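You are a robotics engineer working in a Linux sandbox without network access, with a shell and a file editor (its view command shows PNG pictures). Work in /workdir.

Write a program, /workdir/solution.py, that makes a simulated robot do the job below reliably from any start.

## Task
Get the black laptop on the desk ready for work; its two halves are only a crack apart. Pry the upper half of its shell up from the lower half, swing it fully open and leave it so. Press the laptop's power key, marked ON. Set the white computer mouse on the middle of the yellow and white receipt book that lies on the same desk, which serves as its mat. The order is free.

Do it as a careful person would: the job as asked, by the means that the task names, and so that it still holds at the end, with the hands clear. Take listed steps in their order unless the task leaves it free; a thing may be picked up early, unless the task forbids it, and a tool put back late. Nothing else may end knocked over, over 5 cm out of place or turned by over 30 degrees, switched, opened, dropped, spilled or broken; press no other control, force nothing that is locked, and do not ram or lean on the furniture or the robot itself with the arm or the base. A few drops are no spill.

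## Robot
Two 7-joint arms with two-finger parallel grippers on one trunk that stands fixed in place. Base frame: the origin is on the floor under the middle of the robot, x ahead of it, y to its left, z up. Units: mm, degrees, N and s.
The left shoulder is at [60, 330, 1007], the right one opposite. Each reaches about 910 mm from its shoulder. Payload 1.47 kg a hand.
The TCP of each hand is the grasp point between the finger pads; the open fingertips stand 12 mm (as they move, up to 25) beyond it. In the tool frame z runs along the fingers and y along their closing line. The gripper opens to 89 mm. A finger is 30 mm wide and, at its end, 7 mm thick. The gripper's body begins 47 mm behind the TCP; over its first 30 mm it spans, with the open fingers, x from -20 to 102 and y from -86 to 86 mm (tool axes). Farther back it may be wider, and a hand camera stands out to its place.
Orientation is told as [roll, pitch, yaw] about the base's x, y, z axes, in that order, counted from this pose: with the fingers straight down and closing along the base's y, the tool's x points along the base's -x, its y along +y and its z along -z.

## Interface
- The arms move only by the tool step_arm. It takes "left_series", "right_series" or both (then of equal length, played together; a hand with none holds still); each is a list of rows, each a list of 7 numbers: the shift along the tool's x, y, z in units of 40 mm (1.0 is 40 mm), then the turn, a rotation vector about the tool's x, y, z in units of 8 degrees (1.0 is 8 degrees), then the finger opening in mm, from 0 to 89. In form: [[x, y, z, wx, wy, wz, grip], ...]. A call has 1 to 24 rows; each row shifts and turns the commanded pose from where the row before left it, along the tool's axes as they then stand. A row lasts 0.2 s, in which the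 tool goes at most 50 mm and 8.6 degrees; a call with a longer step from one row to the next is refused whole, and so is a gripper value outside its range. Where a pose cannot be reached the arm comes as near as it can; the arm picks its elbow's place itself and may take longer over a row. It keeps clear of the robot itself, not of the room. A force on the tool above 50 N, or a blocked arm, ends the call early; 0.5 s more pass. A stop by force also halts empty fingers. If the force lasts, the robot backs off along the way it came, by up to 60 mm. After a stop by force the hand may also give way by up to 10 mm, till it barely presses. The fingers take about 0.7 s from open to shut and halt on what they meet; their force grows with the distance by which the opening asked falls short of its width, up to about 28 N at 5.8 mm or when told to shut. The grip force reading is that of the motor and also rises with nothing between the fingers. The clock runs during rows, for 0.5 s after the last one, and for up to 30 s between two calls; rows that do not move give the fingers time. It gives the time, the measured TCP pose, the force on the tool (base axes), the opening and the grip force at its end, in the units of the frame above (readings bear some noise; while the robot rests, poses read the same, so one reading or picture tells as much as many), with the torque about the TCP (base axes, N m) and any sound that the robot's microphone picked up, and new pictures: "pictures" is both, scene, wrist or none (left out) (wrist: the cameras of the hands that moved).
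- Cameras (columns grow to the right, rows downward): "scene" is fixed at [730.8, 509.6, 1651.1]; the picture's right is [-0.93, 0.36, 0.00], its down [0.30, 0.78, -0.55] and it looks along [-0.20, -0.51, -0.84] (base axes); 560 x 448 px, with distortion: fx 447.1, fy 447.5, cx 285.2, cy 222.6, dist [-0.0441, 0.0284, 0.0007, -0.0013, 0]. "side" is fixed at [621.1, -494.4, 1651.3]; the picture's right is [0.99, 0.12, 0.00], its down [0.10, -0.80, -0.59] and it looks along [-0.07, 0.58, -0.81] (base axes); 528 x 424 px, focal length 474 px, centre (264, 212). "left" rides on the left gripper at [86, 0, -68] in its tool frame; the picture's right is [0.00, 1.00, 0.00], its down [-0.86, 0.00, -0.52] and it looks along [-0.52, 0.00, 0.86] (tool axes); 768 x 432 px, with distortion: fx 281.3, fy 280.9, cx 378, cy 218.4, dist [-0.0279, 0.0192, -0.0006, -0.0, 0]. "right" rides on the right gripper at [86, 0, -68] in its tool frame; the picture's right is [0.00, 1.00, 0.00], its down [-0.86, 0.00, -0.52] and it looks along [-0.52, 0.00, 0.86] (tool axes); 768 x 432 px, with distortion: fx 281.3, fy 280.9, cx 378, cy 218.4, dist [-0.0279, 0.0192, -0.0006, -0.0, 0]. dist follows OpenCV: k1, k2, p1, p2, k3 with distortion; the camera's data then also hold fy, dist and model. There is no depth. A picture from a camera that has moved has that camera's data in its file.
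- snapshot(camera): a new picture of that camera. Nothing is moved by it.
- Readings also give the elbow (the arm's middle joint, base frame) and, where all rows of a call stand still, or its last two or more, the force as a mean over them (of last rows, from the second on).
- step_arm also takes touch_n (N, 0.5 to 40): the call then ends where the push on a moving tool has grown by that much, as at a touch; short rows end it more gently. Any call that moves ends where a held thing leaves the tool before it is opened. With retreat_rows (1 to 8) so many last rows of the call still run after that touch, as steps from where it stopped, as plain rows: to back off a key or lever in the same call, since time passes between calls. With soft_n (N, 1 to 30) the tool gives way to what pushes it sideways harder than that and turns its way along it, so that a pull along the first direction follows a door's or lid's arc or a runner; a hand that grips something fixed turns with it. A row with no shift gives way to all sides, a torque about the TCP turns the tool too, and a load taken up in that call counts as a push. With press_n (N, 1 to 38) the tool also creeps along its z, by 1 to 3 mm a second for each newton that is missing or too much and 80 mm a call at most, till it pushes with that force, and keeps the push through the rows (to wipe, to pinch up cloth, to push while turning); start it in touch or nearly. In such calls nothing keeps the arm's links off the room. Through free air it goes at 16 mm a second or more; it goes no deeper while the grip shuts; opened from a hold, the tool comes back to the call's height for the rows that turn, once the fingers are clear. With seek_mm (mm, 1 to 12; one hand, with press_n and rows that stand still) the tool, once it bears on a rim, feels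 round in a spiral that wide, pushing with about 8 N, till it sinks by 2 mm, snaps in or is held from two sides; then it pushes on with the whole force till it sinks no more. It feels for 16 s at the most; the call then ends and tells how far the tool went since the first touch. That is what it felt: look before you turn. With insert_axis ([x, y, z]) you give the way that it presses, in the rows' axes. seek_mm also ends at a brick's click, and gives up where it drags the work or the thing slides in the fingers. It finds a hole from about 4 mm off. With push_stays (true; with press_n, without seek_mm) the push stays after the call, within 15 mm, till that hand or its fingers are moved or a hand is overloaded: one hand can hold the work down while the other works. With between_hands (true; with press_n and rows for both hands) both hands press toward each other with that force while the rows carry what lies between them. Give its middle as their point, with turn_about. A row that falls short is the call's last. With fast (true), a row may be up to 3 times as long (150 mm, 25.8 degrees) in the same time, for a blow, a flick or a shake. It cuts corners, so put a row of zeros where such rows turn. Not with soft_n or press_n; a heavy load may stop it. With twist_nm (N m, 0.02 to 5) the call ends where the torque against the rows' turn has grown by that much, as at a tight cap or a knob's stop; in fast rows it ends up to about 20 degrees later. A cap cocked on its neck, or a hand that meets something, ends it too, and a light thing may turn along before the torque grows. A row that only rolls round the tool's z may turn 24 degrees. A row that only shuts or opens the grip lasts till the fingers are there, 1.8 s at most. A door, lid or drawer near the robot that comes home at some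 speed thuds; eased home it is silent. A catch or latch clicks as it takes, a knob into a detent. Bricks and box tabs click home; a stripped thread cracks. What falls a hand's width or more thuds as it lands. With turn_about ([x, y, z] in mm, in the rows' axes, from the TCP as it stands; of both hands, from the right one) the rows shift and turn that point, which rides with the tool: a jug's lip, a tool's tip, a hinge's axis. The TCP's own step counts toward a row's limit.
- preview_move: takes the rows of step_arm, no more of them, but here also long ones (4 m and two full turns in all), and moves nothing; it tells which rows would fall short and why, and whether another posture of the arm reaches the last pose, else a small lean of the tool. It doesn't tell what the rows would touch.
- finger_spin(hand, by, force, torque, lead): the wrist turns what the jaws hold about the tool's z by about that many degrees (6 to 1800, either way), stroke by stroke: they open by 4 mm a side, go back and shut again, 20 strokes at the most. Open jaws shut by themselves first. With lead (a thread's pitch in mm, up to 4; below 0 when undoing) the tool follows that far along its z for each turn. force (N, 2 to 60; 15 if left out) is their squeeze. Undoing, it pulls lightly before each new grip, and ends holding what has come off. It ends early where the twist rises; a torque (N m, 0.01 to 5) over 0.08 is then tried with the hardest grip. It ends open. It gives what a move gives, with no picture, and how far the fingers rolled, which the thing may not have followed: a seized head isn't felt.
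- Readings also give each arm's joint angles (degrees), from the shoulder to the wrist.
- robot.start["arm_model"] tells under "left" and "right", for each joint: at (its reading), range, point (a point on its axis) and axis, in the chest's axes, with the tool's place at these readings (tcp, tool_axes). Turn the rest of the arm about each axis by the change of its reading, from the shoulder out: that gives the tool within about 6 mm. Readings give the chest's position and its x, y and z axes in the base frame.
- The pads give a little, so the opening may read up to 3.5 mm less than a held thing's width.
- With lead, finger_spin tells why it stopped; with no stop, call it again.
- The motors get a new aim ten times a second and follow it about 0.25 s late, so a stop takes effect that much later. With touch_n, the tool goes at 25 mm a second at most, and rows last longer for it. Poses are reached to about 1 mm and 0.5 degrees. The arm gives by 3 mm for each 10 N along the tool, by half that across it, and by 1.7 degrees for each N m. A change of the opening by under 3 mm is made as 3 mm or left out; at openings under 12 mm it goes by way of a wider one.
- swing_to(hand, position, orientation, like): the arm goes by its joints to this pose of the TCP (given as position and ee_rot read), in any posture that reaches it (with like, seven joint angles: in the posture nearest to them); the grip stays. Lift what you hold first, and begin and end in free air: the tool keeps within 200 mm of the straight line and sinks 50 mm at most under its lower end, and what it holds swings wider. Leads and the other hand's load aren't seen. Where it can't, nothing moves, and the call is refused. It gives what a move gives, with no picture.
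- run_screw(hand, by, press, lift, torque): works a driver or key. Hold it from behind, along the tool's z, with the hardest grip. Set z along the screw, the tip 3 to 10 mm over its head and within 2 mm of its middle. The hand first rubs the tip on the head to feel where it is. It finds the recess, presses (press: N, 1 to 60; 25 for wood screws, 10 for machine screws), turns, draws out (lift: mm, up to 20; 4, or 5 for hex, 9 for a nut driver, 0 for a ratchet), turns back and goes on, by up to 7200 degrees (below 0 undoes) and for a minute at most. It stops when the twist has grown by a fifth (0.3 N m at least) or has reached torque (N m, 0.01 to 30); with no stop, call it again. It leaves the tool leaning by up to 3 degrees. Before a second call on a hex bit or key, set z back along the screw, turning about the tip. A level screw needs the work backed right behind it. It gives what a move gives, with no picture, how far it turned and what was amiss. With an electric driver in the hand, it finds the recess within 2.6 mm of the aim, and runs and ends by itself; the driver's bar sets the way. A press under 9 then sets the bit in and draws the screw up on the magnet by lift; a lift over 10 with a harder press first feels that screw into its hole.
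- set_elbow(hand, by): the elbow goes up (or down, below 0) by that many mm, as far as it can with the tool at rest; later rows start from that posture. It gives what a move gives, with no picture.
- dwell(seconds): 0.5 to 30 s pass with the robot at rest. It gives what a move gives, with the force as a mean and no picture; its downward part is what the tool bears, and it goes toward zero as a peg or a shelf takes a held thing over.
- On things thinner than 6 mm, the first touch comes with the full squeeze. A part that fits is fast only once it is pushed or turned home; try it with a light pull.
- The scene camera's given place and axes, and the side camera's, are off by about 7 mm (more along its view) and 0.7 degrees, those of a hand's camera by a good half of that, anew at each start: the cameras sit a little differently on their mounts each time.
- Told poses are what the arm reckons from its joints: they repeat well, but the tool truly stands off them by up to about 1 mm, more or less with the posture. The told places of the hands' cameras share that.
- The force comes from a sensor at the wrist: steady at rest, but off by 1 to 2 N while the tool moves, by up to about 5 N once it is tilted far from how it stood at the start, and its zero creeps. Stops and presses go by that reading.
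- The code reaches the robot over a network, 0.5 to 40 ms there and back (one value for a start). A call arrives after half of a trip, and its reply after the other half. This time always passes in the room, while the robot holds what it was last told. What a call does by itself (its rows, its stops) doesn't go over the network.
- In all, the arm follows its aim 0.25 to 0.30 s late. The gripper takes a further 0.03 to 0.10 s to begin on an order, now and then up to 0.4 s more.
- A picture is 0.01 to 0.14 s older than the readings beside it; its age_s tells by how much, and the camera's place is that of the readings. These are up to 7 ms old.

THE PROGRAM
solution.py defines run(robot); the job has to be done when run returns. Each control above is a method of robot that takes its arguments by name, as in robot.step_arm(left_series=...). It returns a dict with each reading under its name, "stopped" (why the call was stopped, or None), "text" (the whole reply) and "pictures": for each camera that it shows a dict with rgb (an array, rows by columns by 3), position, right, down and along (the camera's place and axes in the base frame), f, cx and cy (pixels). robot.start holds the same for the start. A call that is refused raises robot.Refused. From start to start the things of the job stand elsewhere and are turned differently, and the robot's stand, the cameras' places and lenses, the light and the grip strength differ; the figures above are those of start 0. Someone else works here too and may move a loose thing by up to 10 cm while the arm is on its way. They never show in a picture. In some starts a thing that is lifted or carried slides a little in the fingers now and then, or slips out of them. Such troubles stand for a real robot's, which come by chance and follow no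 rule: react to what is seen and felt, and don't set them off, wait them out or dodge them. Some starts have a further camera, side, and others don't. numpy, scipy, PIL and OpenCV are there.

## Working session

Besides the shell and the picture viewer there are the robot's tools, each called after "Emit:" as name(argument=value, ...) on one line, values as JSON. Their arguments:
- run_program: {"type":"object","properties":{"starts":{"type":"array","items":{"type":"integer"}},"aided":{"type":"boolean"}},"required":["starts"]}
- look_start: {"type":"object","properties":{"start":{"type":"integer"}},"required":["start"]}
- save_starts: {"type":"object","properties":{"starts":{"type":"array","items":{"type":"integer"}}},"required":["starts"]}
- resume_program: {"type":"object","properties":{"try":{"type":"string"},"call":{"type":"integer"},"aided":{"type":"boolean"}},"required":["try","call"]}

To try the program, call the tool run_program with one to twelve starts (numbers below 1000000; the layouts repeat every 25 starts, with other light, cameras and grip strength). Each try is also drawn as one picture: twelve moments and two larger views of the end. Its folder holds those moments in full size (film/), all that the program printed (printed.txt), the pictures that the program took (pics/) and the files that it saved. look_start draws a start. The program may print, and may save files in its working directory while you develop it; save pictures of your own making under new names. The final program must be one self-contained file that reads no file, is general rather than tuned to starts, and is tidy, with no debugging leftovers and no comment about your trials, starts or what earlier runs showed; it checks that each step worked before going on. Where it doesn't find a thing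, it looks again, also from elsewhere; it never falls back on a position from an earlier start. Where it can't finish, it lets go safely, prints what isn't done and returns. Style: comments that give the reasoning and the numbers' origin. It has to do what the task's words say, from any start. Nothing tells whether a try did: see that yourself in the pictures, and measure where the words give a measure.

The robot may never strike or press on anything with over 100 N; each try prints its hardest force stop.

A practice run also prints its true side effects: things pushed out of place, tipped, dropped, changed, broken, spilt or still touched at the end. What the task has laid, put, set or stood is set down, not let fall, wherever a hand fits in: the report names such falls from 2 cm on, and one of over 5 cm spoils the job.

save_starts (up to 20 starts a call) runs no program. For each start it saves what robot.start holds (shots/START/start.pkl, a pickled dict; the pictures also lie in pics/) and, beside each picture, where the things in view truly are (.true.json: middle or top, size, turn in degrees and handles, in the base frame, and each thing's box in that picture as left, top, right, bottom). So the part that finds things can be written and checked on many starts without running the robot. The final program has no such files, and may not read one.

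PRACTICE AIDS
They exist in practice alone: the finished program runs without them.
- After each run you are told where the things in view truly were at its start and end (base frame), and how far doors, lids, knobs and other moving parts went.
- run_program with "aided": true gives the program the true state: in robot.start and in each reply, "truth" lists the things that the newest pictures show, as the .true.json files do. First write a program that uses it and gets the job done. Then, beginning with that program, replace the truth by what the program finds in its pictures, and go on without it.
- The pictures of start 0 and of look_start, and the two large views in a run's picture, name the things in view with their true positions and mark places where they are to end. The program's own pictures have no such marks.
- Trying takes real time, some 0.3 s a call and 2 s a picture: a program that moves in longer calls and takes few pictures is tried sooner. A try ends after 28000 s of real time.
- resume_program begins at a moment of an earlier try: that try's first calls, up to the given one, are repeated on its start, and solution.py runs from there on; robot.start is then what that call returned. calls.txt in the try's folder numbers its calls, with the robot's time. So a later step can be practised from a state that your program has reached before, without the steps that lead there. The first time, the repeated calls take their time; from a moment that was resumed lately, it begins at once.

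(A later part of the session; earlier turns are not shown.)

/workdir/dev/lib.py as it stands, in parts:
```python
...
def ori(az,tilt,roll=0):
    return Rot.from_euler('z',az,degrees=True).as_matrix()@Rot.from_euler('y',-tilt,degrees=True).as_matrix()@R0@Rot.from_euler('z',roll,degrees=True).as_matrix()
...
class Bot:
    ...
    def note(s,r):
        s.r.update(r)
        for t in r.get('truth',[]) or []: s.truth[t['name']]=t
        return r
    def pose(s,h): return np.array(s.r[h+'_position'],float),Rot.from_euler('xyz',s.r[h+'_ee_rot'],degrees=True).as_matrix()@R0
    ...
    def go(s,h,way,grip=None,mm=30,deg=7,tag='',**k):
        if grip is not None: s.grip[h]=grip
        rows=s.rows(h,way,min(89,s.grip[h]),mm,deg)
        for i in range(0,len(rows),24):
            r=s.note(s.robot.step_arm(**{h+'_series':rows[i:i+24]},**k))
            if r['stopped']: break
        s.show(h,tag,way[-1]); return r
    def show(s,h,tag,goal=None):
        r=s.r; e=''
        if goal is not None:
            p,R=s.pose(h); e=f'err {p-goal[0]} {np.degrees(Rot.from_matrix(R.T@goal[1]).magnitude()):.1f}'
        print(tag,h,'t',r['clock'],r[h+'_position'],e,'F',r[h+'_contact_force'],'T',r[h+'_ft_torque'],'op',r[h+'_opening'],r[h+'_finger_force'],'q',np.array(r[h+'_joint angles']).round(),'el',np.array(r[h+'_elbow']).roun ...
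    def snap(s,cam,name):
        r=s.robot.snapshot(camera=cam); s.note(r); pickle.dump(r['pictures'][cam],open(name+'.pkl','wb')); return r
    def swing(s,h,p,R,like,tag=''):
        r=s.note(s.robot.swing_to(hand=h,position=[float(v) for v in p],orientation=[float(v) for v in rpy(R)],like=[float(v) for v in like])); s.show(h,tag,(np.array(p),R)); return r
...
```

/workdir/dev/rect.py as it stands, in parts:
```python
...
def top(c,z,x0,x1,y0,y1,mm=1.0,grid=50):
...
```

```bash
cd /workdir; grep -v -E "^(left_|right_|chest|clock|\{'name)" runs/004_start0/printed.txt | cut -c1-260; grep -E "^\{'name': 'laptop('| power| space)" runs/004_start0/printed.txt; grep -o -E "^\{'name': '[^']*'" runs/004_start0/printed.txt | cut -d"'" -f4 | tr '\n' ','
cat > dev/show.py <<'E'
import sys,pickle,cv2,numpy as np
ims=[]
for f in sys.argv[2:]:
    im=pickle.load(open(f,'rb'))['rgb'][:,:,::-1] if f.endswith('pkl') else cv2.imread(f)
    im=(255*(im/255.)**float(sys.argv[1])).astype(np.uint8)
    c=np.zeros((448,768,3),np.uint8); c[:im.shape[0],:im.shape[1]]=im[:448,:768]; ims.append(c)
if len(ims)%2: ims.append(ims[0]*0)
cv2.imwrite('/workdir/dev/v.jpg',np.vstack([np.hstack(ims[i:i+2]) for i in range(0,len(ims),2)]),[1,92])
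E
cd runs/004_start0; python3 ../../dev/show.py 0.8 open.pkl open2.pkl open_s.pkl front_s.pkl end_r.pkl end_l.pkl
```

```text
pre right t 6.4 [542.7, -82.5, 893.1] err [-0.4 -0.4 -0.1] 0.2 F [1.5, 0.0, 0.6] T [-0.03, 0.23, 0.05] op 0.0 22.6 q [ 42.  21.  -1. 145.  35. -48.  81.] el [ 173. -228. 1263.] None
pre left t 11.3 [545.5, 81.6, 879.5] err [-0.3 -0.3 -0.2] 0.2 F [1.0, 1.8, -1.7] T [-0.18, -0.14, -0.18] op 0.0 22.5 q [ 44.  23.  -3. 144.  33. -49.  83.] el [ 180.  218. 1255.] None
front left t 12.7 [566.1, 81.7, 788.2] err [ 0.3 -0.2  0.5] 0.2 F [1.2, 2.0, -2.1] T [-0.2, -0.19, -0.22] op 0.0 22.9 q [ 39.  43.  -2. 136.  25. -58.  91.] el [ 246.  182. 1186.] None
in left t 14.8 [606.0, 81.9, 787.3] err [ 0.2  0.  -0.4] 0.2 F [1.1, 1.8, -1.6] T [-0.19, -0.15, -0.2] op 0.0 23.0 q [ 38.  45.  -5. 129.  22. -53.  91.] el [ 256.  184. 1177.] None
down left t 16.8 [605.8, 81.7, 779.4] err [ 0.  -0.2  7.7] 0.4 F [0.7, 1.8, -1.0] T [-0.16, -0.16, -0.18] op 0.0 23.0 q [ 38.  47.  -5. 128.  22. -54.  91.] el [ 260.  180. 1169.] stopped in row 7 (left hand): the force on the tool changed by as much as was as
left joints allow a turn about the tool's z of: [360.0, -190.0]
stopped in row 7 (left hand): the force on the tool changed by as much as was asked; the commanded pose now lies on the row's line, as far along as the tool got
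left joints allow a turn about the tool's z of: [360.0, -190.0]
press left t 18.5 [605.7, 81.7, 779.3]  F [-6.0, 4.8, 14.3] T [-0.16, -0.19, -0.18] op 0.0 22.4 q [ 38.  48.  -4. 128.  22. -55.  91.] el [ 262.  180. 1166.] None
front right t 19.8 [563.3, -81.9, 793.3] err [0.2 0.2 0.1] 0.3 F [1.4, -0.4, 0.7] T [0.0, 0.2, 0.1] op 0.0 22.9 q [ 38.  42.  -0. 136.  26. -59.  89.] el [ 247. -187. 1189.] None
in right t 22.1 [602.2, -83.1, 791.2] err [-0.9 -1.  -2. ] 0.3 F [-0.9, -0.4, -2.1] T [-0.01, 0.23, 0.06] op 0.0 22.4 q [ 35.  44.  -1. 130.  23. -54.  88.] el [ 259. -194. 1182.] None
 left t 22.1 [606.8, 81.5, 779.4]  F [-4.1, 4.3, 14.9] T [-0.16, -0.2, -0.17] op 0.0 22.7 q [ 37.  48.  -4. 128.  22. -55.  91.] el [ 262.  181. 1166.] None
a16 right t 23.6 [610.2, -83.1, 822.2] err [ 1.1 -0.9 -1.1] 0.7 F [2.0, -2.7, -9.0] T [0.04, 0.4, 0.03] op 0.0 22.7 q [ 35.  40.  -1. 130.  24. -53.  87.] el [ 249. -198. 1196.] None
    left t 23.6 [607.7, 81.2, 779.1]  F [-3.0, 3.6, 14.6] T [-0.17, -0.22, -0.14] op 0.0 22.5 q [ 37.  48.  -4. 128.  22. -56.  91.] el [ 263.  180. 1166.] None
   LID 18.6 [821.0, -12.0, 764.0] [[626.0, -16.0, 832.0]] [-0.02, 1.0, 0.0]
a26 right t 25.2 [621.1, -81.4, 854.1] err [0.2 0.8 0.1] 0.3 F [1.8, -2.6, -9.8] T [0.03, 0.44, 0.02] op 0.0 23.0 q [ 35.  37.  -2. 130.  24. -52.  85.] el [ 240. -207. 1210.] None
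    left t 25.2 [607.7, 81.2, 779.1]  F [-2.9, 3.6, 14.6] T [-0.17, -0.21, -0.15] op 0.0 22.7 q [ 37.  48.  -4. 128.  22. -56.  91.] el [ 263.  180. 1166.] None
   LID 27.9 [821.0, -12.0, 764.0] [[639.0, -16.0, 863.0]] [-0.02, 1.0, 0.0]
a36 right t 26.7 [637.5, -81.0, 885.1] err [-0.6  1.3  3. ] 0.9 F [0.2, -0.3, -1.1] T [0.01, 0.04, 0.05] op 0.0 22.5 q [ 36.  35.  -4. 129.  23. -50.  85.] el [ 233. -211. 1218.] None
    left t 26.7 [608.2, 80.8, 779.1]  F [-0.1, 2.7, 12.8] T [-0.22, -0.27, -0.2] op 0.0 23.4 q [ 37.  48.  -4. 127.  22. -56.  91.] el [ 263.  180. 1165.] None
   LID 37.0 [822.0, -12.0, 764.0] [[658.0, -16.0, 890.0]] [-0.03, 1.0, 0.0]
a46 right t 28.2 [656.7, -81.0, 900.7] err [-3.4  1.3 -6.1] 0.8 F [-2.8, 1.2, -7.8] T [0.07, 0.47, 0.11] op 0.0 22.3 q [ 35.  34.  -5. 126.  23. -47.  84.] el [ 232. -215. 1221.] None
    left t 28.2 [610.4, 79.7, 779.1]  F [2.6, 0.4, 14.4] T [-0.25, -0.35, -0.18] op 0.0 22.6 q [ 37.  48.  -4. 127.  21. -56.  92.] el [ 264.  180. 1163.] None
   LID 41.7 [827.0, -7.0, 764.0] [[674.0, -15.0, 903.0]] [-0.05, 1.0, 0.0]
a56 right t 29.8 [685.6, -81.2, 928.4] err [-0.5  1.1  1.2] 0.6 F [-2.9, 2.9, -7.2] T [0.05, 0.45, 0.11] op 0.0 22.6 q [ 33.  34.  -5. 121.  20. -44.  84.] el [ 236. -221. 1221.] None
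    left t 29.8 [610.7, 79.4, 779.1]  F [2.7, 0.2, 14.6] T [-0.25, -0.32, -0.17] op 0.0 22.1 q [ 37.  48.  -4. 127.  21. -56.  92.] el [ 264.  180. 1163.] None
   LID 53.2 [828.0, -7.0, 764.0] [[705.0, -14.0, 931.0]] [-0.06, 1.0, 0.0]
a66 right t 31.3 [714.1, -79.8, 945.1] err [-1.4  2.5  2.3] 0.1 F [-5.3, 4.1, -4.6] T [0.03, 0.37, 0.09] op 0.0 22.7 q [ 32.  36.  -6. 115.  20. -42.  83.] el [ 244. -221. 1214.] None
    left t 31.3 [611.1, 79.0, 779.1]  F [3.7, 0.2, 15.5] T [-0.27, -0.35, -0.19] op 0.0 22.4 q [ 37.  48.  -4. 127.  21. -56.  92.] el [ 265.  180. 1162.] None
   LID 62.1 [829.0, -6.0, 764.0] [[734.0, -12.0, 948.0]] [-0.06, 1.0, 0.0]
a76 right t 32.9 [747.0, -82.0, 956.7] err [-0.2  0.3  3.7] 0.6 F [-6.9, 4.1, -1.2] T [-0.02, 0.33, 0.09] op 0.0 22.8 q [ 30.  40.  -6. 108.  18. -40.  83.] el [ 259. -221. 1199.] None
    left t 32.9 [611.5, 78.1, 779.1]  F [4.7, -0.9, 14.5] T [-0.29, -0.41, -0.19] op 0.0 22.4 q [ 37.  49.  -4. 126.  21. -56.  92.] el [ 265.  180. 1162.] None
   LID 71.6 [831.0, -5.0, 764.0] [[767.0, -10.0, 961.0]] [-0.07, 1.0, 0.0]
a86 right t 34.5 [781.4, -83.6, 961.3] err [ 1.  -1.3  3.8] 0.2 F [-6.9, 3.7, 1.2] T [-0.01, 0.21, 0.08] op 0.0 22.6 q [ 28.  44.  -6.  99.  17. -38.  83.] el [ 276. -221. 1181.] None
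    left t 34.5 [611.5, 78.1, 779.1]  F [5.2, -1.1, 14.4] T [-0.29, -0.41, -0.18] op 0.0 22.5 q [ 37.  49.  -4. 126.  21. -56.  92.] el [ 265.  180. 1162.] None
   LID 81.6 [831.0, -5.0, 764.0] [[802.0, -7.0, 969.0]] [-0.07, 1.0, 0.0]
a88 right t 35.3 [787.5, -84.1, 960.1] err [ 0.4 -1.8  2.4] 0.7 F [-7.1, 2.2, 3.6] T [-0.07, 0.22, 0.01] op 0.0 23.2 q [ 28.  46.  -6.  97.  17. -38.  84.] el [ 281. -221. 1175.] None
    left t 35.3 [611.5, 78.1, 779.1]  F [4.3, -0.7, 14.6] T [-0.28, -0.39, -0.17] op 0.0 22.8 q [ 37.  49.  -4. 126.  21. -56.  92.] el [ 265.  180. 1162.] None
   LID 83.4 [831.0, -5.0, 764.0] [[809.0, -7.0, 970.0]] [-0.07, 1.0, 0.0]
a90 right t 36.1 [794.9, -84.4, 957.9] err [ 1.  -2.1  0.2] 0.1 F [-5.2, 0.4, 4.5] T [-0.09, 0.19, -0.01] op 0.0 22.6 q [ 27.  47.  -6.  95.  16. -37.  84.] el [ 284. -221. 1170.] None
    left t 36.1 [611.5, 78.1, 779.1]  F [4.8, -0.7, 14.6] T [-0.29, -0.39, -0.19] op 0.0 22.6 q [ 37.  49.  -4. 126.  21. -56.  92.] el [ 265.  180. 1162.] None
   LID 85.4 [831.0, -5.0, 764.0] [[816.0, -6.0, 971.0]] [-0.07, 1.0, 0.0]
a92 right t 36.9 [800.4, -84.0, 958.0] err [-0.2 -1.7  0.6] 0.2 F [-6.5, -1.1, 4.4] T [-0.08, 0.18, -0.06] op 0.0 22.9 q [ 27.  48.  -6.  94.  16. -37.  84.] el [ 287. -221. 1165.] None
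    left t 36.9 [611.5, 78.1, 779.1]  F [4.6, -0.8, 14.7] T [-0.29, -0.4, -0.21] op 0.0 22.5 q [ 37.  49.  -4. 126.  21. -56.  92.] el [ 265.  180. 1162.] None
   LID 87.1 [831.0, -5.0, 764.0] [[822.0, -6.0, 971.0]] [-0.07, 1.0, 0.0]
a94 right t 37.8 [807.9, -82.6, 955.9] err [ 0.6 -0.3 -1. ] 0.4 F [-5.2, -1.1, 3.5] T [-0.08, 0.18, -0.03] op 0.0 22.8 q [ 26.  50.  -6.  91.  16. -36.  84.] el [ 292. -220. 1158.] None
    left t 37.8 [611.4, 78.2, 779.1]  F [5.0, -0.7, 14.4] T [-0.29, -0.38, -0.21] op 0.0 22.7 q [ 37.  49.  -4. 126.  21. -56.  92.] el [ 265.  180. 1162.] None
   LID 89.1 [831.0, -4.0, 764.0] [[830.0, -4.0, 971.0]] [-0.08, 1.0, 0.0]
a96 right t 38.5 [813.5, -81.9, 955.8] err [-0.5  0.4 -0.4] 0.4 F [-6.0, -0.4, 3.9] T [-0.1, 0.18, -0.04] op 0.0 22.6 q [ 26.  50.  -6.  89.  16. -36.  84.] el [ 295. -220. 1153.] None
    left t 38.5 [611.5, 78.2, 779.1]  F [5.1, -0.8, 14.5] T [-0.29, -0.4, -0.2] op 0.0 22.8 q [ 37.  49.  -4. 126.  21. -56.  92.] el [ 265.  180. 1162.] None
   LID 90.7 [831.0, -4.0, 764.0] [[836.0, -4.0, 971.0]] [-0.08, 1.0, 0.0]
a98 right t 39.4 [820.5, -81.4, 955.5] err [-0.2  0.9  0.3] 0.2 F [-6.4, 0.1, 3.7] T [-0.07, 0.18, 0.01] op 0.0 22.8 q [ 26.  52.  -6.  87.  16. -35.  84.] el [ 298. -219. 1147.] None
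    left t 39.4 [611.5, 78.2, 779.1]  F [4.9, -0.7, 14.9] T [-0.29, -0.37, -0.22] op 0.0 22.6 q [ 37.  49.  -4. 126.  21. -56.  92.] el [ 265.  180. 1162.] None
   LID 92.8 [831.0, -4.0, 764.0] [[844.0, -3.0, 971.0]] [-0.08, 1.0, 0.0]
back right t 41.9 [673.2, -112.9, 948.9] err [ 2.7 -1.5 -6.6] 0.7 F [2.1, 0.0, 1.0] T [-0.03, 0.25, 0.08] op 0.0 22.5 q [ 29.  32.  -4. 126.  16. -54.  86.] el [ 237. -235. 1227.] None
back left t 44.2 [503.8, 133.3, 919.7] err [ -2.    1.4 -10. ] 1.7 F [1.3, 1.8, -1.7] T [-0.18, -0.15, -0.2] op 0.0 23.1 q [ 42.   6.  -3. 158.  34. -44.  79.] el [ 123.  277. 1293.] None
   LID 92.9 [831.0, -4.0, 764.0] [[843.0, -3.0, 971.0]] [-0.08, 1.0, 0.0]
look right t 47.7 [689.2, -72.6, 883.5] err [ 0.2 -0.6 -0.5] 0.3 F [1.2, -0.2, 0.4] T [-0.01, 0.19, 0.06] op 88.9 0.1 q [ 50.  34. -30. 117.  -7. -16.  27.] el [ 211. -194. 1225.] None
look right t 48.8 [748.7, -100.0, 824.9] err [-0.3  2.   0.9] 0.2 F [1.1, 0.3, 0.7] T [-0.02, 0.2, 0.02] op 88.9 0.0 q [ 34.  46. -20. 103. -12. -18.  27.] el [ 275. -208. 1173.] None
{'name': 'laptop', 'centre': [732.0, -12.0, 757.0], 'size': [306.0, 218.0, 14.0], 'yaw': -85.0, 'tilt': 0, 'foot_top_z': [750.0, 764.0]}
{'name': 'laptop space key', 'centre': [699.0, -14.0, 760.0], 'handles': [[699.0, -14.0, 762.0]], 'moves': 'slides', 'axis': [0.0, 0.0, -1.0], 'now': -0.0, 'shut_open': [0.0, 2.0]}
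{'name': 'laptop power key', 'centre': [821.0, -125.0, 760.0], 'handles': [[821.0, -125.0, 762.0]], 'moves': 'slides', 'axis': [0.0, 0.0, -1.0], 'now': -0.0, 'shut_open': [0.0, 2.0]}
laptop lid,laptop lid,wireless mouse,receipt book,laptop,left mouse button,ballpoint pen,computer power key,computer screen,mini stapler,mini stapler arm,tape winder,measuring tape,toy fan propeller,plier stapler handle,accounts page,plier stapler,power strip switch,printer power key,printer copy key,power strip,printer plug,laptop space key,laptop z key,laptop x key,laptop c key,laptop v key,laptop a key,laptop s key,laptop b key,laptop d key,laptop f key,laptop n key,laptop g key,laptop q key,laptop w key,laptop m key,laptop l key,laptop power key,laptop k key,laptop p key,laptop j key,laptop o key,laptop i key,laptop h key,laptop u key,laptop y key,
```

View /workdir/dev/v.jpg

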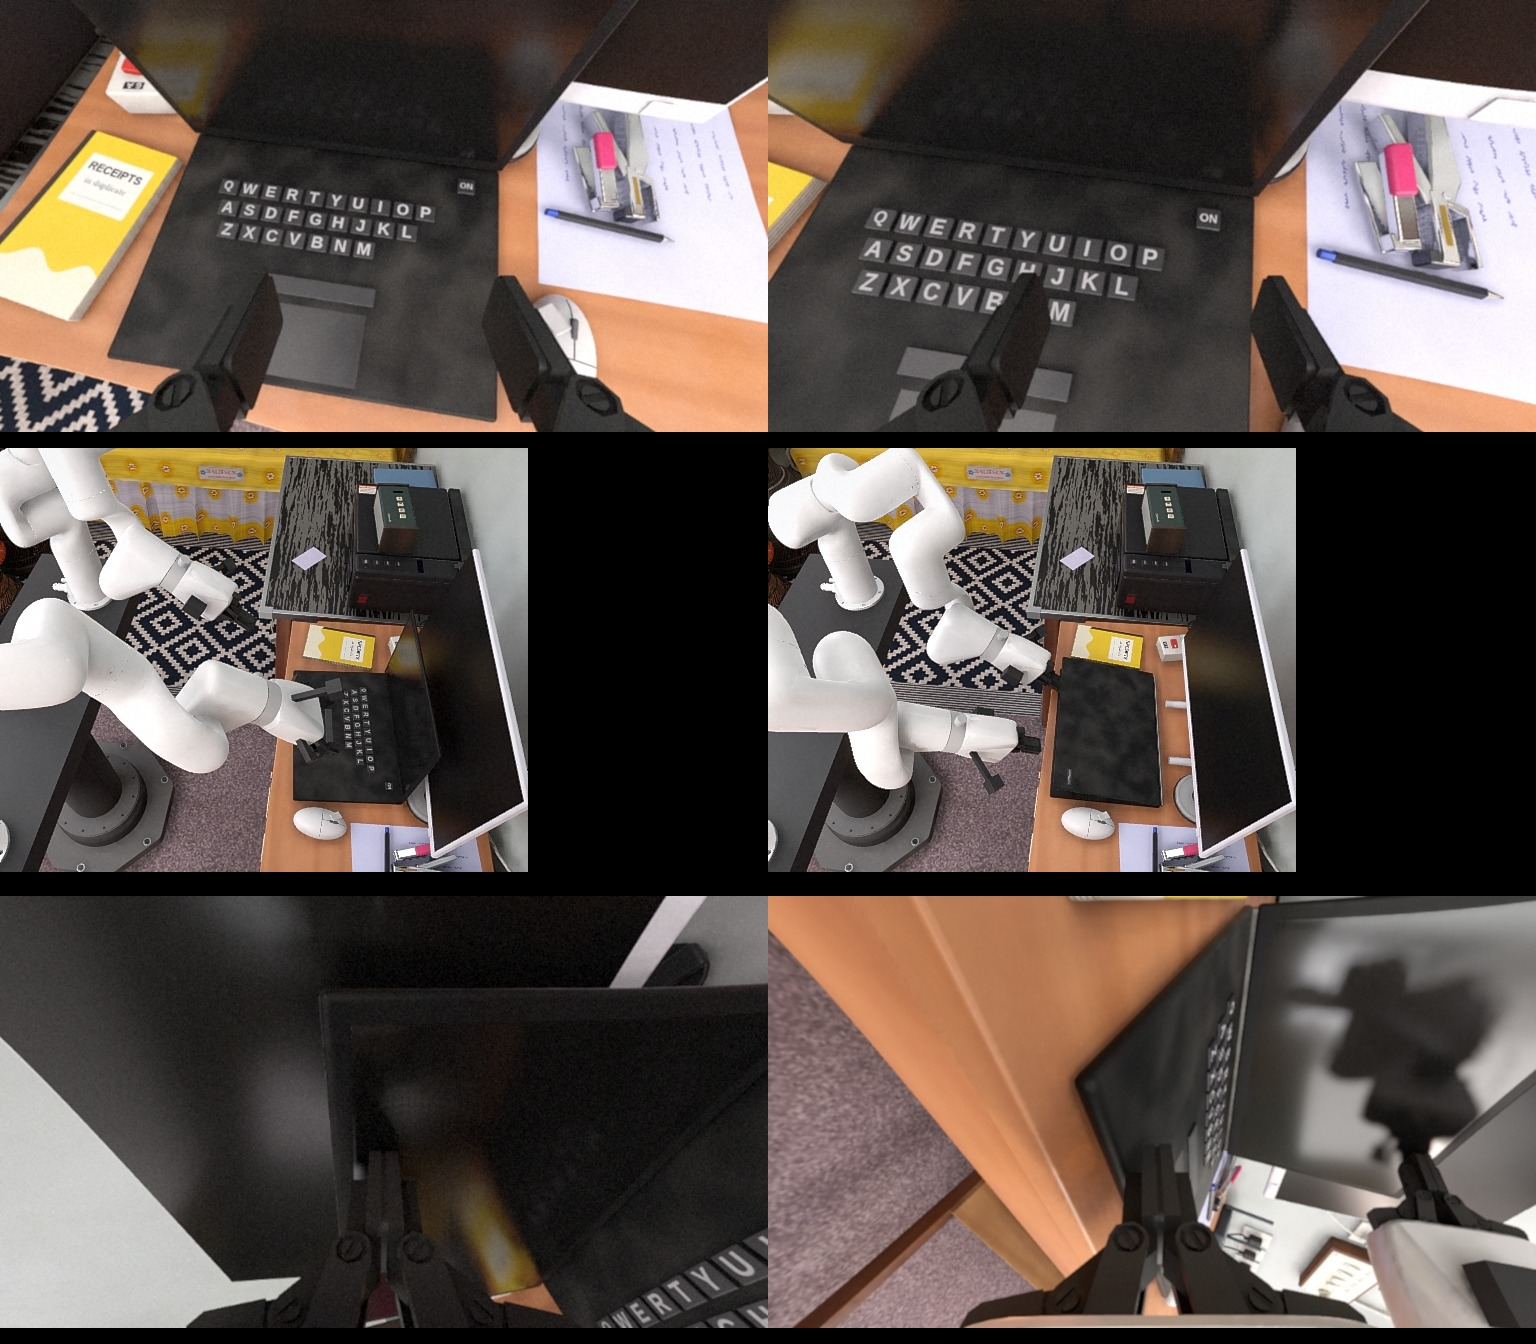

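```bash
cd /workdir; cat > dev/e3.py <<'E'
def run(robot):
    b=Bot(robot); key=np.array([821.,-125,762])
    def up(R): return -R[:,1] if R[2,1]<0 else R[:,1]
    R=ori(5,40,-90)
    p=key-25*R[:,2]+6*up(R)
    b.go('right',[(p+[-40,0,60],R)],0,tag='pre')
    b.snap('right','k0')
    b.go('right',[(p+[0,0,10],R)],0,tag='over')
    b.snap('right','k1'); b.snap('side','k1s')
    b.go('right',[(p+[0,0,4],R)],0,tag='over')
    for i in range(14):
        r=b.note(robot.step_arm(right_series=[[*map(float,R.T@[0,0,-0.7]/40),0,0,0,0]]+[[0]*7]*2)); b.show('right',str(i))
        extra=[l for l in r['text'].split('\n') if not l.startswith(('left','right','chest','clock'))]; print(extra,[k for k in r if not k.startswith(('left','right','chest','clock'))])
        b.snap('right','tmp'); print(b.truth.get('laptop power key',{}).get('now'))
        if r['right_contact_force'][2]>20: break
    b.snap('right','k2')
    b.go('right',[(p+[0,0,10],R),(p+[-80,0,80],R)],0,tag='off')
    b.snap('right','k3'); b.snap('side','k3s'); b.snap('scene','k3c')
    m=np.array([690.,-211,750]); R=ori(-5,0,180)
    b.swing('right',m+[-30,0,150],R,[10,45,0,90,0,45,10],'m')
    b.go('right',[(m+[0,0,90],R)],89,tag='above'); b.snap('right','m0')
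    b.go('right',[(m+[0,0,22],R)],80,tag='down',touch_n=5); b.snap('right','m1')
    for g in (70,66,62,58,54,50):
        b.go('right',[b.pose('right')],g,tag=f'g{g}')
    b.snap('right','m2')
    b.go('right',[(m+[0,0,42],R)],tag='lift'); b.snap('right','m3'); b.snap('side','m3s'); print(b.truth['wireless mouse'],b.truth['left mouse button'])
    b.go('right',[(m+[0,0,10],R)],tag='set',touch_n=3); 
    b.go('right',[b.pose('right')],80,tag='open')
    b.go('right',[(m+[0,0,100],R)],tag='up'); b.snap('right','m4'); print(b.truth['wireless mouse'])
E
cat dev/lib.py dev/e3.py > solution.py; tail -3 runs/004_start0/calls.txt
```

```text
49 47.7 s snapshot
50 48.8 s step_arm
51 48.8 s snapshot
```

Emit:
resume_program(try="004_start0", call=51, aided=true)

```text
start 0: the program ran to its end; ended at 91 s after 58 calls; force stops 0; side effects: none; picture: runs/005_start0/film.png
truly, at the start (base frame, mm): laptop lid middle [718.0, -14.0, 784.0], turned to 10.0 degrees (shut 0.0, open 95.0); wireless mouse middle [690.0, -211.0, 760.0], turned 85.0 degrees; receipt book middle [716.0, 214.0, 755.0], turned -96.0 degrees
truly, at the end (base frame, mm): laptop lid middle [838.0, -2.0, 867.0], turned to 92.9 degrees (shut 0.0, open 95.0); laptop power key middle [821.0, -124.0, 760.0], slid to -0.0 (shut 0.0, open 2.0); wireless mouse middle [690.0, -211.0, 760.0], turned 86.0 degrees; receipt book middle [716.0, 214.0, 755.0], turned -96.0 degrees; left mouse button middle [717.0, -200.0, 774.0], slid to -0.0 (shut 0.0, open 2.0); ballpoint pen middle [813.0, -260.0, 754.0], turned -92.0 degrees; laptop l key middle [764.0, -78.0, 760.0], slid to -0.0 (shut 0.0, open 2.0); laptop p key middle [786.0, -91.0, 760.0], slid to -0.0 (shut 0.0, open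 2.0); computer power key middle [869.0, -230.0, 839.0], slid to -0.0 (shut 0.0, open 2.0); laptop o key middle [784.0, -71.0, 760.0], slid to -0.0 (shut 0.0, open 2.0); laptop k key middle [763.0, -58.0, 760.0], slid to -0.0 (shut 0.0, open 2.0); mini stapler middle [861.0, -245.0, 758.0], turned 14.0 degrees; mini stapler arm middle [866.0, -244.0, 773.0], turned to -0.0 degrees (shut 0.0, open 14.0); laptop m key middle [741.0, -45.0, 760.0], slid to -0.0 (shut 0.0, open 2.0); laptop i key middle [783.0, -50.0, 760.0], slid to -0.0 (shut 0.0, open 2.0); laptop j key middle [761.0, -37.0, 760.0], slid to -0.0 (shut 0.0, open 2.0)
truly, parts that move: laptop lid turns from 0 (shut) to 95 (open) degrees: 10 at the start, 9.9 to 92.9 on the way, 92.9 at the end; left mouse button slides from 0 (shut) to 2 (open) mm: -0 at the start, -0 to -0 on the way, -0 at the end; computer power key slides from 0 (shut) to 2 (open) mm: -0 at the start, -0 to -0 on the way, -0 at the end; computer screen turns from -6 (shut) to 8 (open) degrees: -0 at the start, -0.1 to -0 on the way, -0.1 at the end; mini stapler arm turns from 0 (shut) to 14 (open) degrees: -0 at the start, -0 to -0 on the way, -0 at the end; tape winder turns from 0 (shut) to 360 (open) degrees: 0 at the start, 0 to 0 on the way, 0 at the end; plier stapler handle turns from 0 (shut) to 14 (open) degrees: -0 at the start, -0 to -0 on the way, -0 at the end; power strip switch turns from -12 (shut) to 12 (open) degrees: 12 at the start, 12 to 12 on the way, 12 at the end
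3.4] T [0.15, 0.02, 0.04] op 80.3 0.7 q [11. 46. -1. 82.  1. 52. 15.] el [ 304. -283. 1171.] None
g70 right t 80.4 [690.6, -206.3, 776.7] err [0.3 3.5 2.8] 0.4 F [-0.8, 2.0, 6.2] T [0.28, 0.1, 0.05] op 71.3 2.9 q [11. 46. -0. 82.  1. 52. 15.] el [ 303. -283. 1172.] None
g66 right t 81.4 [691.0, -205.9, 777.9] err [0.4 0.4 1.2] 0.1 F [-2.3, 3.0, 7.3] T [0.33, 0.1, 0.07] op 67.5 2.8 q [11. 46. -0. 82.  1. 52. 15.] el [ 303. -283. 1172.] None
g62 right t 82.5 [691.2, -204.9, 778.8] err [0.2 1.  0.9] 0.2 F [-0.5, 3.8, 8.1] T [0.38, 0.11, -0.02] op 64.0 3.5 q [11. 46. -0. 81.  1. 52. 15.] el [ 303. -283. 1172.] None
g58 right t 83.4 [691.7, -204.5, 779.3] err [0.5 0.4 0.5] 0.2 F [-2.3, 3.7, 9.6] T [0.4, 0.09, 0.04] op 59.2 3.6 q [11. 46. -0. 81.  2. 52. 15.] el [ 303. -283. 1172.] None
g54 right t 84.5 [691.0, -209.1, 775.3] err [-0.7 -4.6 -4. ] 0.7 F [-1.4, -0.2, 5.3] T [0.11, 0.07, 0.03] op 55.7 27.4 q [11. 46. -1. 82.  1. 52. 15.] el [ 304. -282. 1171.] None
g50 right t 85.8 [691.1, -209.3, 775.4] err [ 0.1 -0.2  0.1] 0.4 F [0.3, 0.6, 4.0] T [0.1, 0.01, 0.01] op 55.7 16.9 q [11. 46. -1. 82.  1. 52. 16.] el [ 304. -282. 1171.] None
lift right t 86.7 [688.5, -212.1, 788.1] err [-1.5 -1.1 -3.9] 0.4 F [-0.2, 0.0, -0.7] T [-0.01, -0.03, -0.01] op 55.7 16.9 q [11. 45. -1. 82.  1. 54. 15.] el [ 299. -283. 1178.] None
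{'name': 'wireless mouse', 'centre': [688.0, -212.0, 773.0], 'size': [44.0, 72.0, 20.0], 'yaw': 86.0, 'tilt': 1, 'foot_top_z': [763.0, 783.0]} {'name': 'left mouse button', 'centre': [716.0, -201.0, 787.0], 'handles': [[716.0, -200.0, 789.0]], 'moves': 'slides', 'axis': [-0.3, -0.23, -0.93], 'now': -0.0, 'shut_open': [0.0, 2.0]}
set right t 88.2 [690.1, -210.8, 775.2] err [ 0.1  0.2 15.2] 0.4 F [-0.2, 0.0, 0.4] T [0.01, -0.01, -0.02] op 55.7 17.5 q [11. 46. -1. 82.  1. 52. 15.] el [ 303. -283. 1172.] stopped in row 1 (right hand): the force on the tool changed by as much as was asked; the commanded pose now lies on the row's line, as far along as the tool got
open right t 89.3 [689.2, -210.8, 775.0] err [-0.9  0.  -0.2] 0.3 F [-0.1, 0.1, -0.1] T [-0.02, 0.0, -0.01] op 80.3 0.2 q [11. 46. -1. 82.  1. 52. 15.] el [ 303. -282. 1173.] None
up right t 90.6 [690.1, -211.3, 850.2] err [ 0.1 -0.3  0.2] 0.1 F [-0.1, -0.1, 0.0] T [-0.01, 0.01, -0.01] op 80.3 0.0 q [11. 40. -1. 79.  1. 60. 15.] el [ 284. -286. 1198.] None
{'name': 'wireless mouse', 'centre': [690.0, -211.0, 760.0], 'size': [44.0, 72.0, 20.0], 'yaw': 86.0, 'tilt': 0, 'foot_top_z': [750.0, 770.0]}
```

```bash
cd /workdir/runs/005_start0; cut -c1-230 printed.txt | sed -e 's/ q \[.*el \[[^]]*\]//' | head -48; python3 ../../dev/show.py 0.8 k0.pkl k1.pkl k3.pkl m0.pkl m1.pkl m3.pkl
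```

```text
pre right t 53.0 [769.2, -127.8, 845.8] err [-0.4 -1.8  0.8] 0.3 F [0.7, -0.3, 0.5] T [0.02, 0.15, 0.03] op 0.0 22.2 None
over right t 54.2 [808.7, -125.7, 794.6] err [-0.9  0.3 -0.4] 0.3 F [0.9, -0.4, 0.5] T [0.03, 0.17, 0.06] op 0.0 21.4 None
over right t 55.0 [810.0, -126.4, 789.2] err [ 0.4 -0.4  0.2] 0.4 F [0.8, -0.5, 0.7] T [0.03, 0.17, 0.06] op 0.0 21.7 None
0 right t 56.1 [809.9, -126.6, 788.1]  F [0.8, -0.3, 0.5] T [0.02, 0.16, 0.04] op 0.0 21.3 None
[] ['stopped', 'text', 'truth', 'pictures']
-0.0
1 right t 57.3 [809.9, -126.6, 788.1]  F [0.8, -0.4, 0.5] T [0.04, 0.16, 0.05] op 0.0 21.2 None
[] ['stopped', 'text', 'truth', 'pictures']
-0.0
2 right t 58.4 [809.9, -126.4, 787.2]  F [0.7, -0.3, 0.6] T [0.02, 0.15, 0.04] op 0.0 21.5 None
[] ['stopped', 'text', 'truth', 'pictures']
-0.0
3 right t 59.6 [810.1, -126.6, 786.0]  F [0.7, -0.4, 0.5] T [0.03, 0.14, 0.05] op 0.0 22.1 None
[] ['stopped', 'text', 'truth', 'pictures']
-0.0
4 right t 60.7 [810.1, -126.6, 786.0]  F [0.6, -0.5, 0.6] T [0.03, 0.14, 0.06] op 0.0 21.6 None
[] ['stopped', 'text', 'truth', 'pictures']
-0.0
5 right t 61.9 [810.0, -126.6, 785.2]  F [0.7, -0.3, 0.5] T [0.02, 0.14, 0.04] op 0.0 21.5 None
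[] ['stopped', 'text', 'truth', 'pictures']
-0.0
6 right t 63.0 [810.0, -126.6, 785.2]  F [0.8, -0.3, 0.5] T [0.02, 0.15, 0.04] op 0.0 22.1 None
[] ['stopped', 'text', 'truth', 'pictures']
-0.0
7 right t 64.1 [810.4, -126.2, 783.9]  F [0.8, -0.3, 0.6] T [0.01, 0.18, 0.04] op 0.0 21.7 None
[] ['stopped', 'text', 'truth', 'pictures']
-0.0
8 right t 65.3 [810.5, -126.2, 783.4]  F [0.9, -0.3, 1.5] T [0.02, 0.16, 0.04] op 0.0 21.2 None
[] ['stopped', 'text', 'truth', 'pictures']
-0.0
9 right t 66.4 [810.5, -126.2, 783.4]  F [1.3, -0.3, 1.9] T [0.03, 0.17, 0.04] op 0.0 21.1 None
[] ['stopped', 'text', 'truth', 'pictures']
-0.0
10 right t 67.6 [810.4, -126.0, 783.0]  F [0.9, -0.3, 2.5] T [0.03, 0.15, 0.04] op 0.0 21.3 None
[] ['stopped', 'text', 'truth', 'pictures']
0.3
11 right t 68.7 [810.4, -126.1, 781.9]  F [0.5, -0.6, 3.4] T [0.04, 0.14, 0.05] op 0.0 21.2 None
['heard: click'] ['stopped', 'text', 'heard', 'truth', 'pictures']
1.1
12 right t 69.8 [810.4, -126.1, 782.0]  F [0.6, -0.5, 3.5] T [0.03, 0.17, 0.04] op 0.0 21.5 None
[] ['stopped', 'text', 'truth', 'pictures']
1.1
13 right t 71.0 [810.4, -126.1, 781.6]  F [0.1, -0.6, 3.9] T [0.03, 0.15, 0.04] op 0.0 21.0 None
[] ['stopped', 'text', 'truth', 'pictures']
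1.5
off right t 72.7 [728.9, -126.2, 863.3] err [-0.7 -0.2 -1.7] 0.4 F [0.7, -0.3, 0.6] T [0.02, 0.16, 0.04] op 0.0 22.0 None
m right t 74.8 [659.9, -211.9, 900.6] err [-0.1 -0.9  0.6] 0.1 F [-0.1, 0.0, 0.0] T [-0.01, 0.01, 0.0] op 0.0 21.5 None
above right t 76.0 [690.2, -211.3, 839.4] err [ 0.2 -0.3 -0.6] 0.2 F [0.0, 0.0, -0.3] T [-0.01, 0.01, 0.0] op 88.9 0.0 None
```

View /workdir/dev/v.jpg

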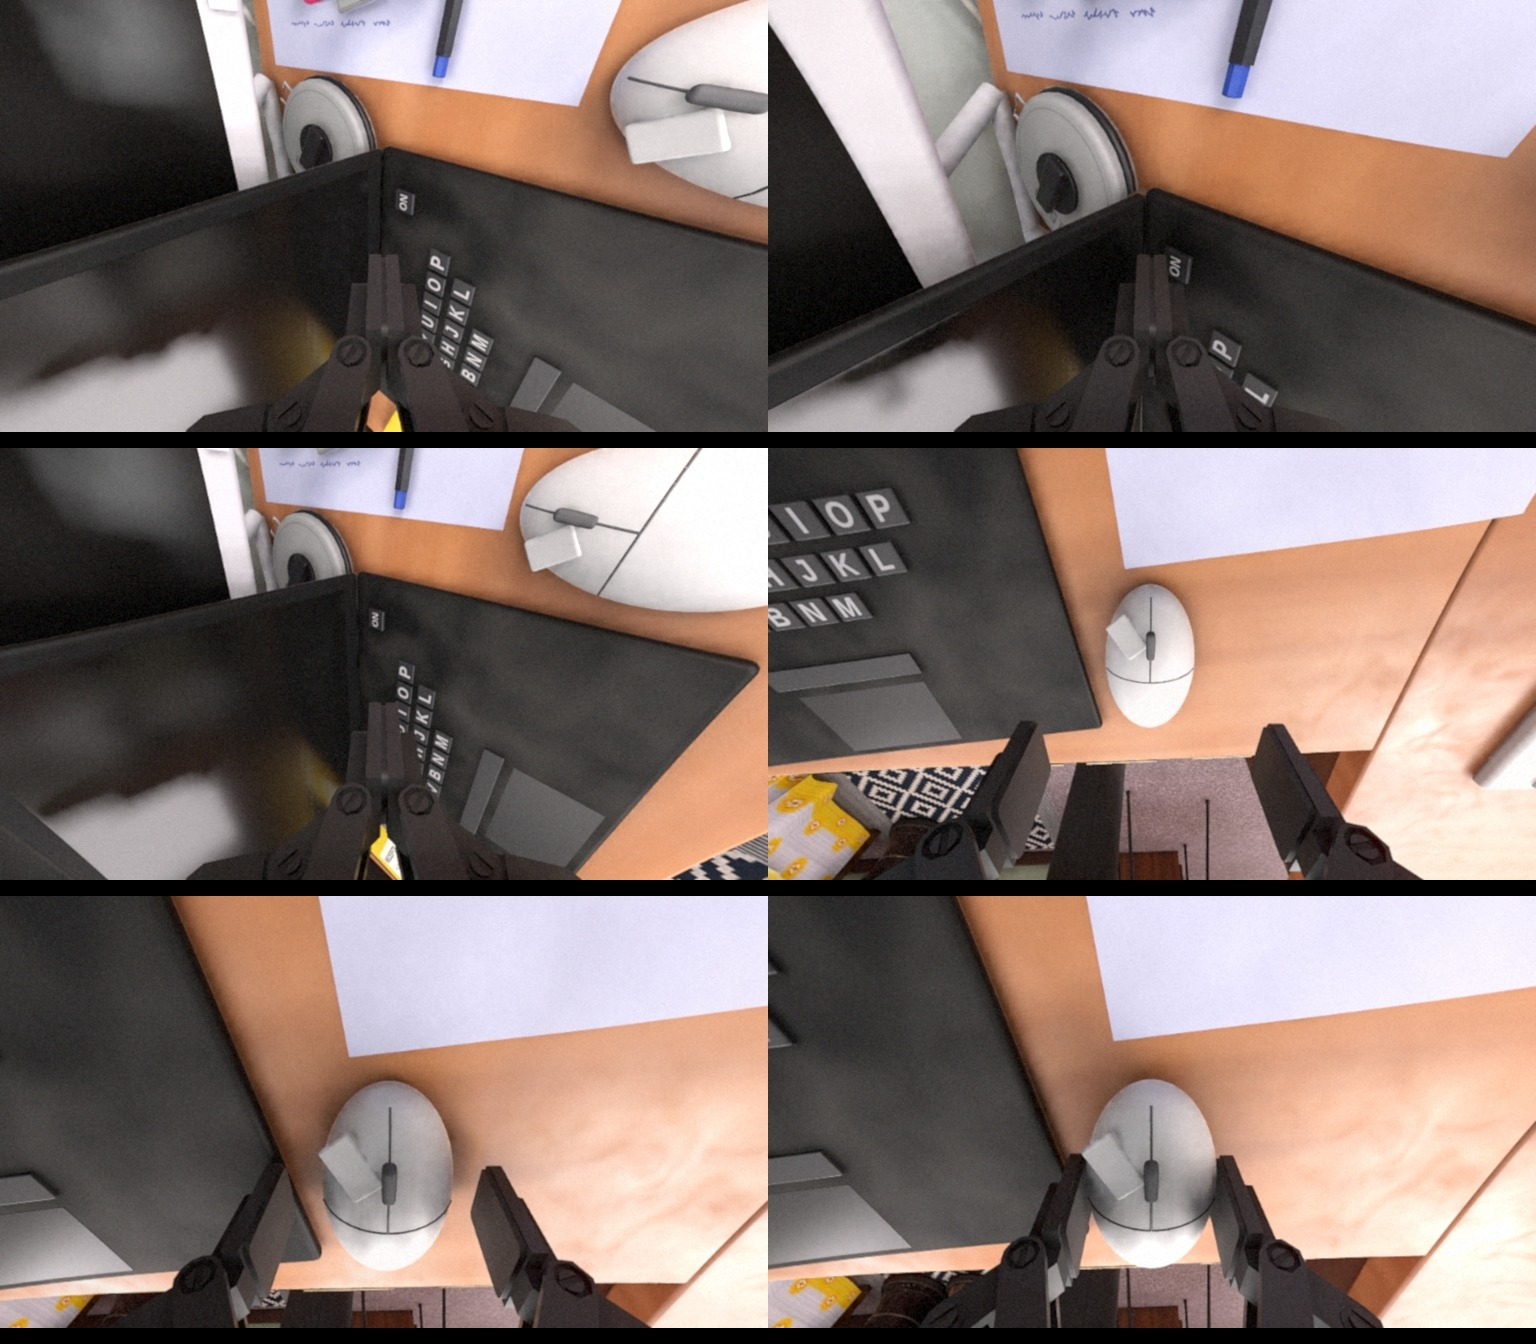

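```bash
cd /workdir; cat > dev/z1.py <<'E'
import sys; sys.path.insert(0,'dev')
from rect import *
L=lambda f:pickle.load(open(f,'rb'))
g=lambda im,k=0.6:(255*(im/255.)**k).astype(np.uint8)
a=g(top(L('runs/004_start0/open2.pkl'),762.,740.,860.,-180.,-30.,0.25,0))
b=g(top(L('runs/005_start0/k0.pkl'),762.,740.,860.,-180.,-30.,0.25,0))
c=g(top(L('runs/005_start0/k3.pkl'),762.,740.,860.,-180.,-30.,0.25,0))
m=L('runs/005_start0/m4.pkl')['rgb'][250:432,150:620,::-1]
m=cv2.resize(g(m,0.45),None,fx=1800/470,fy=1800/470,interpolation=cv2.INTER_CUBIC)
cv2.imwrite('dev/v.jpg',np.vstack([np.hstack([a,b,c]),m]),[1,92])
E
python3 dev/z1.py
```

```text
(no output)
```

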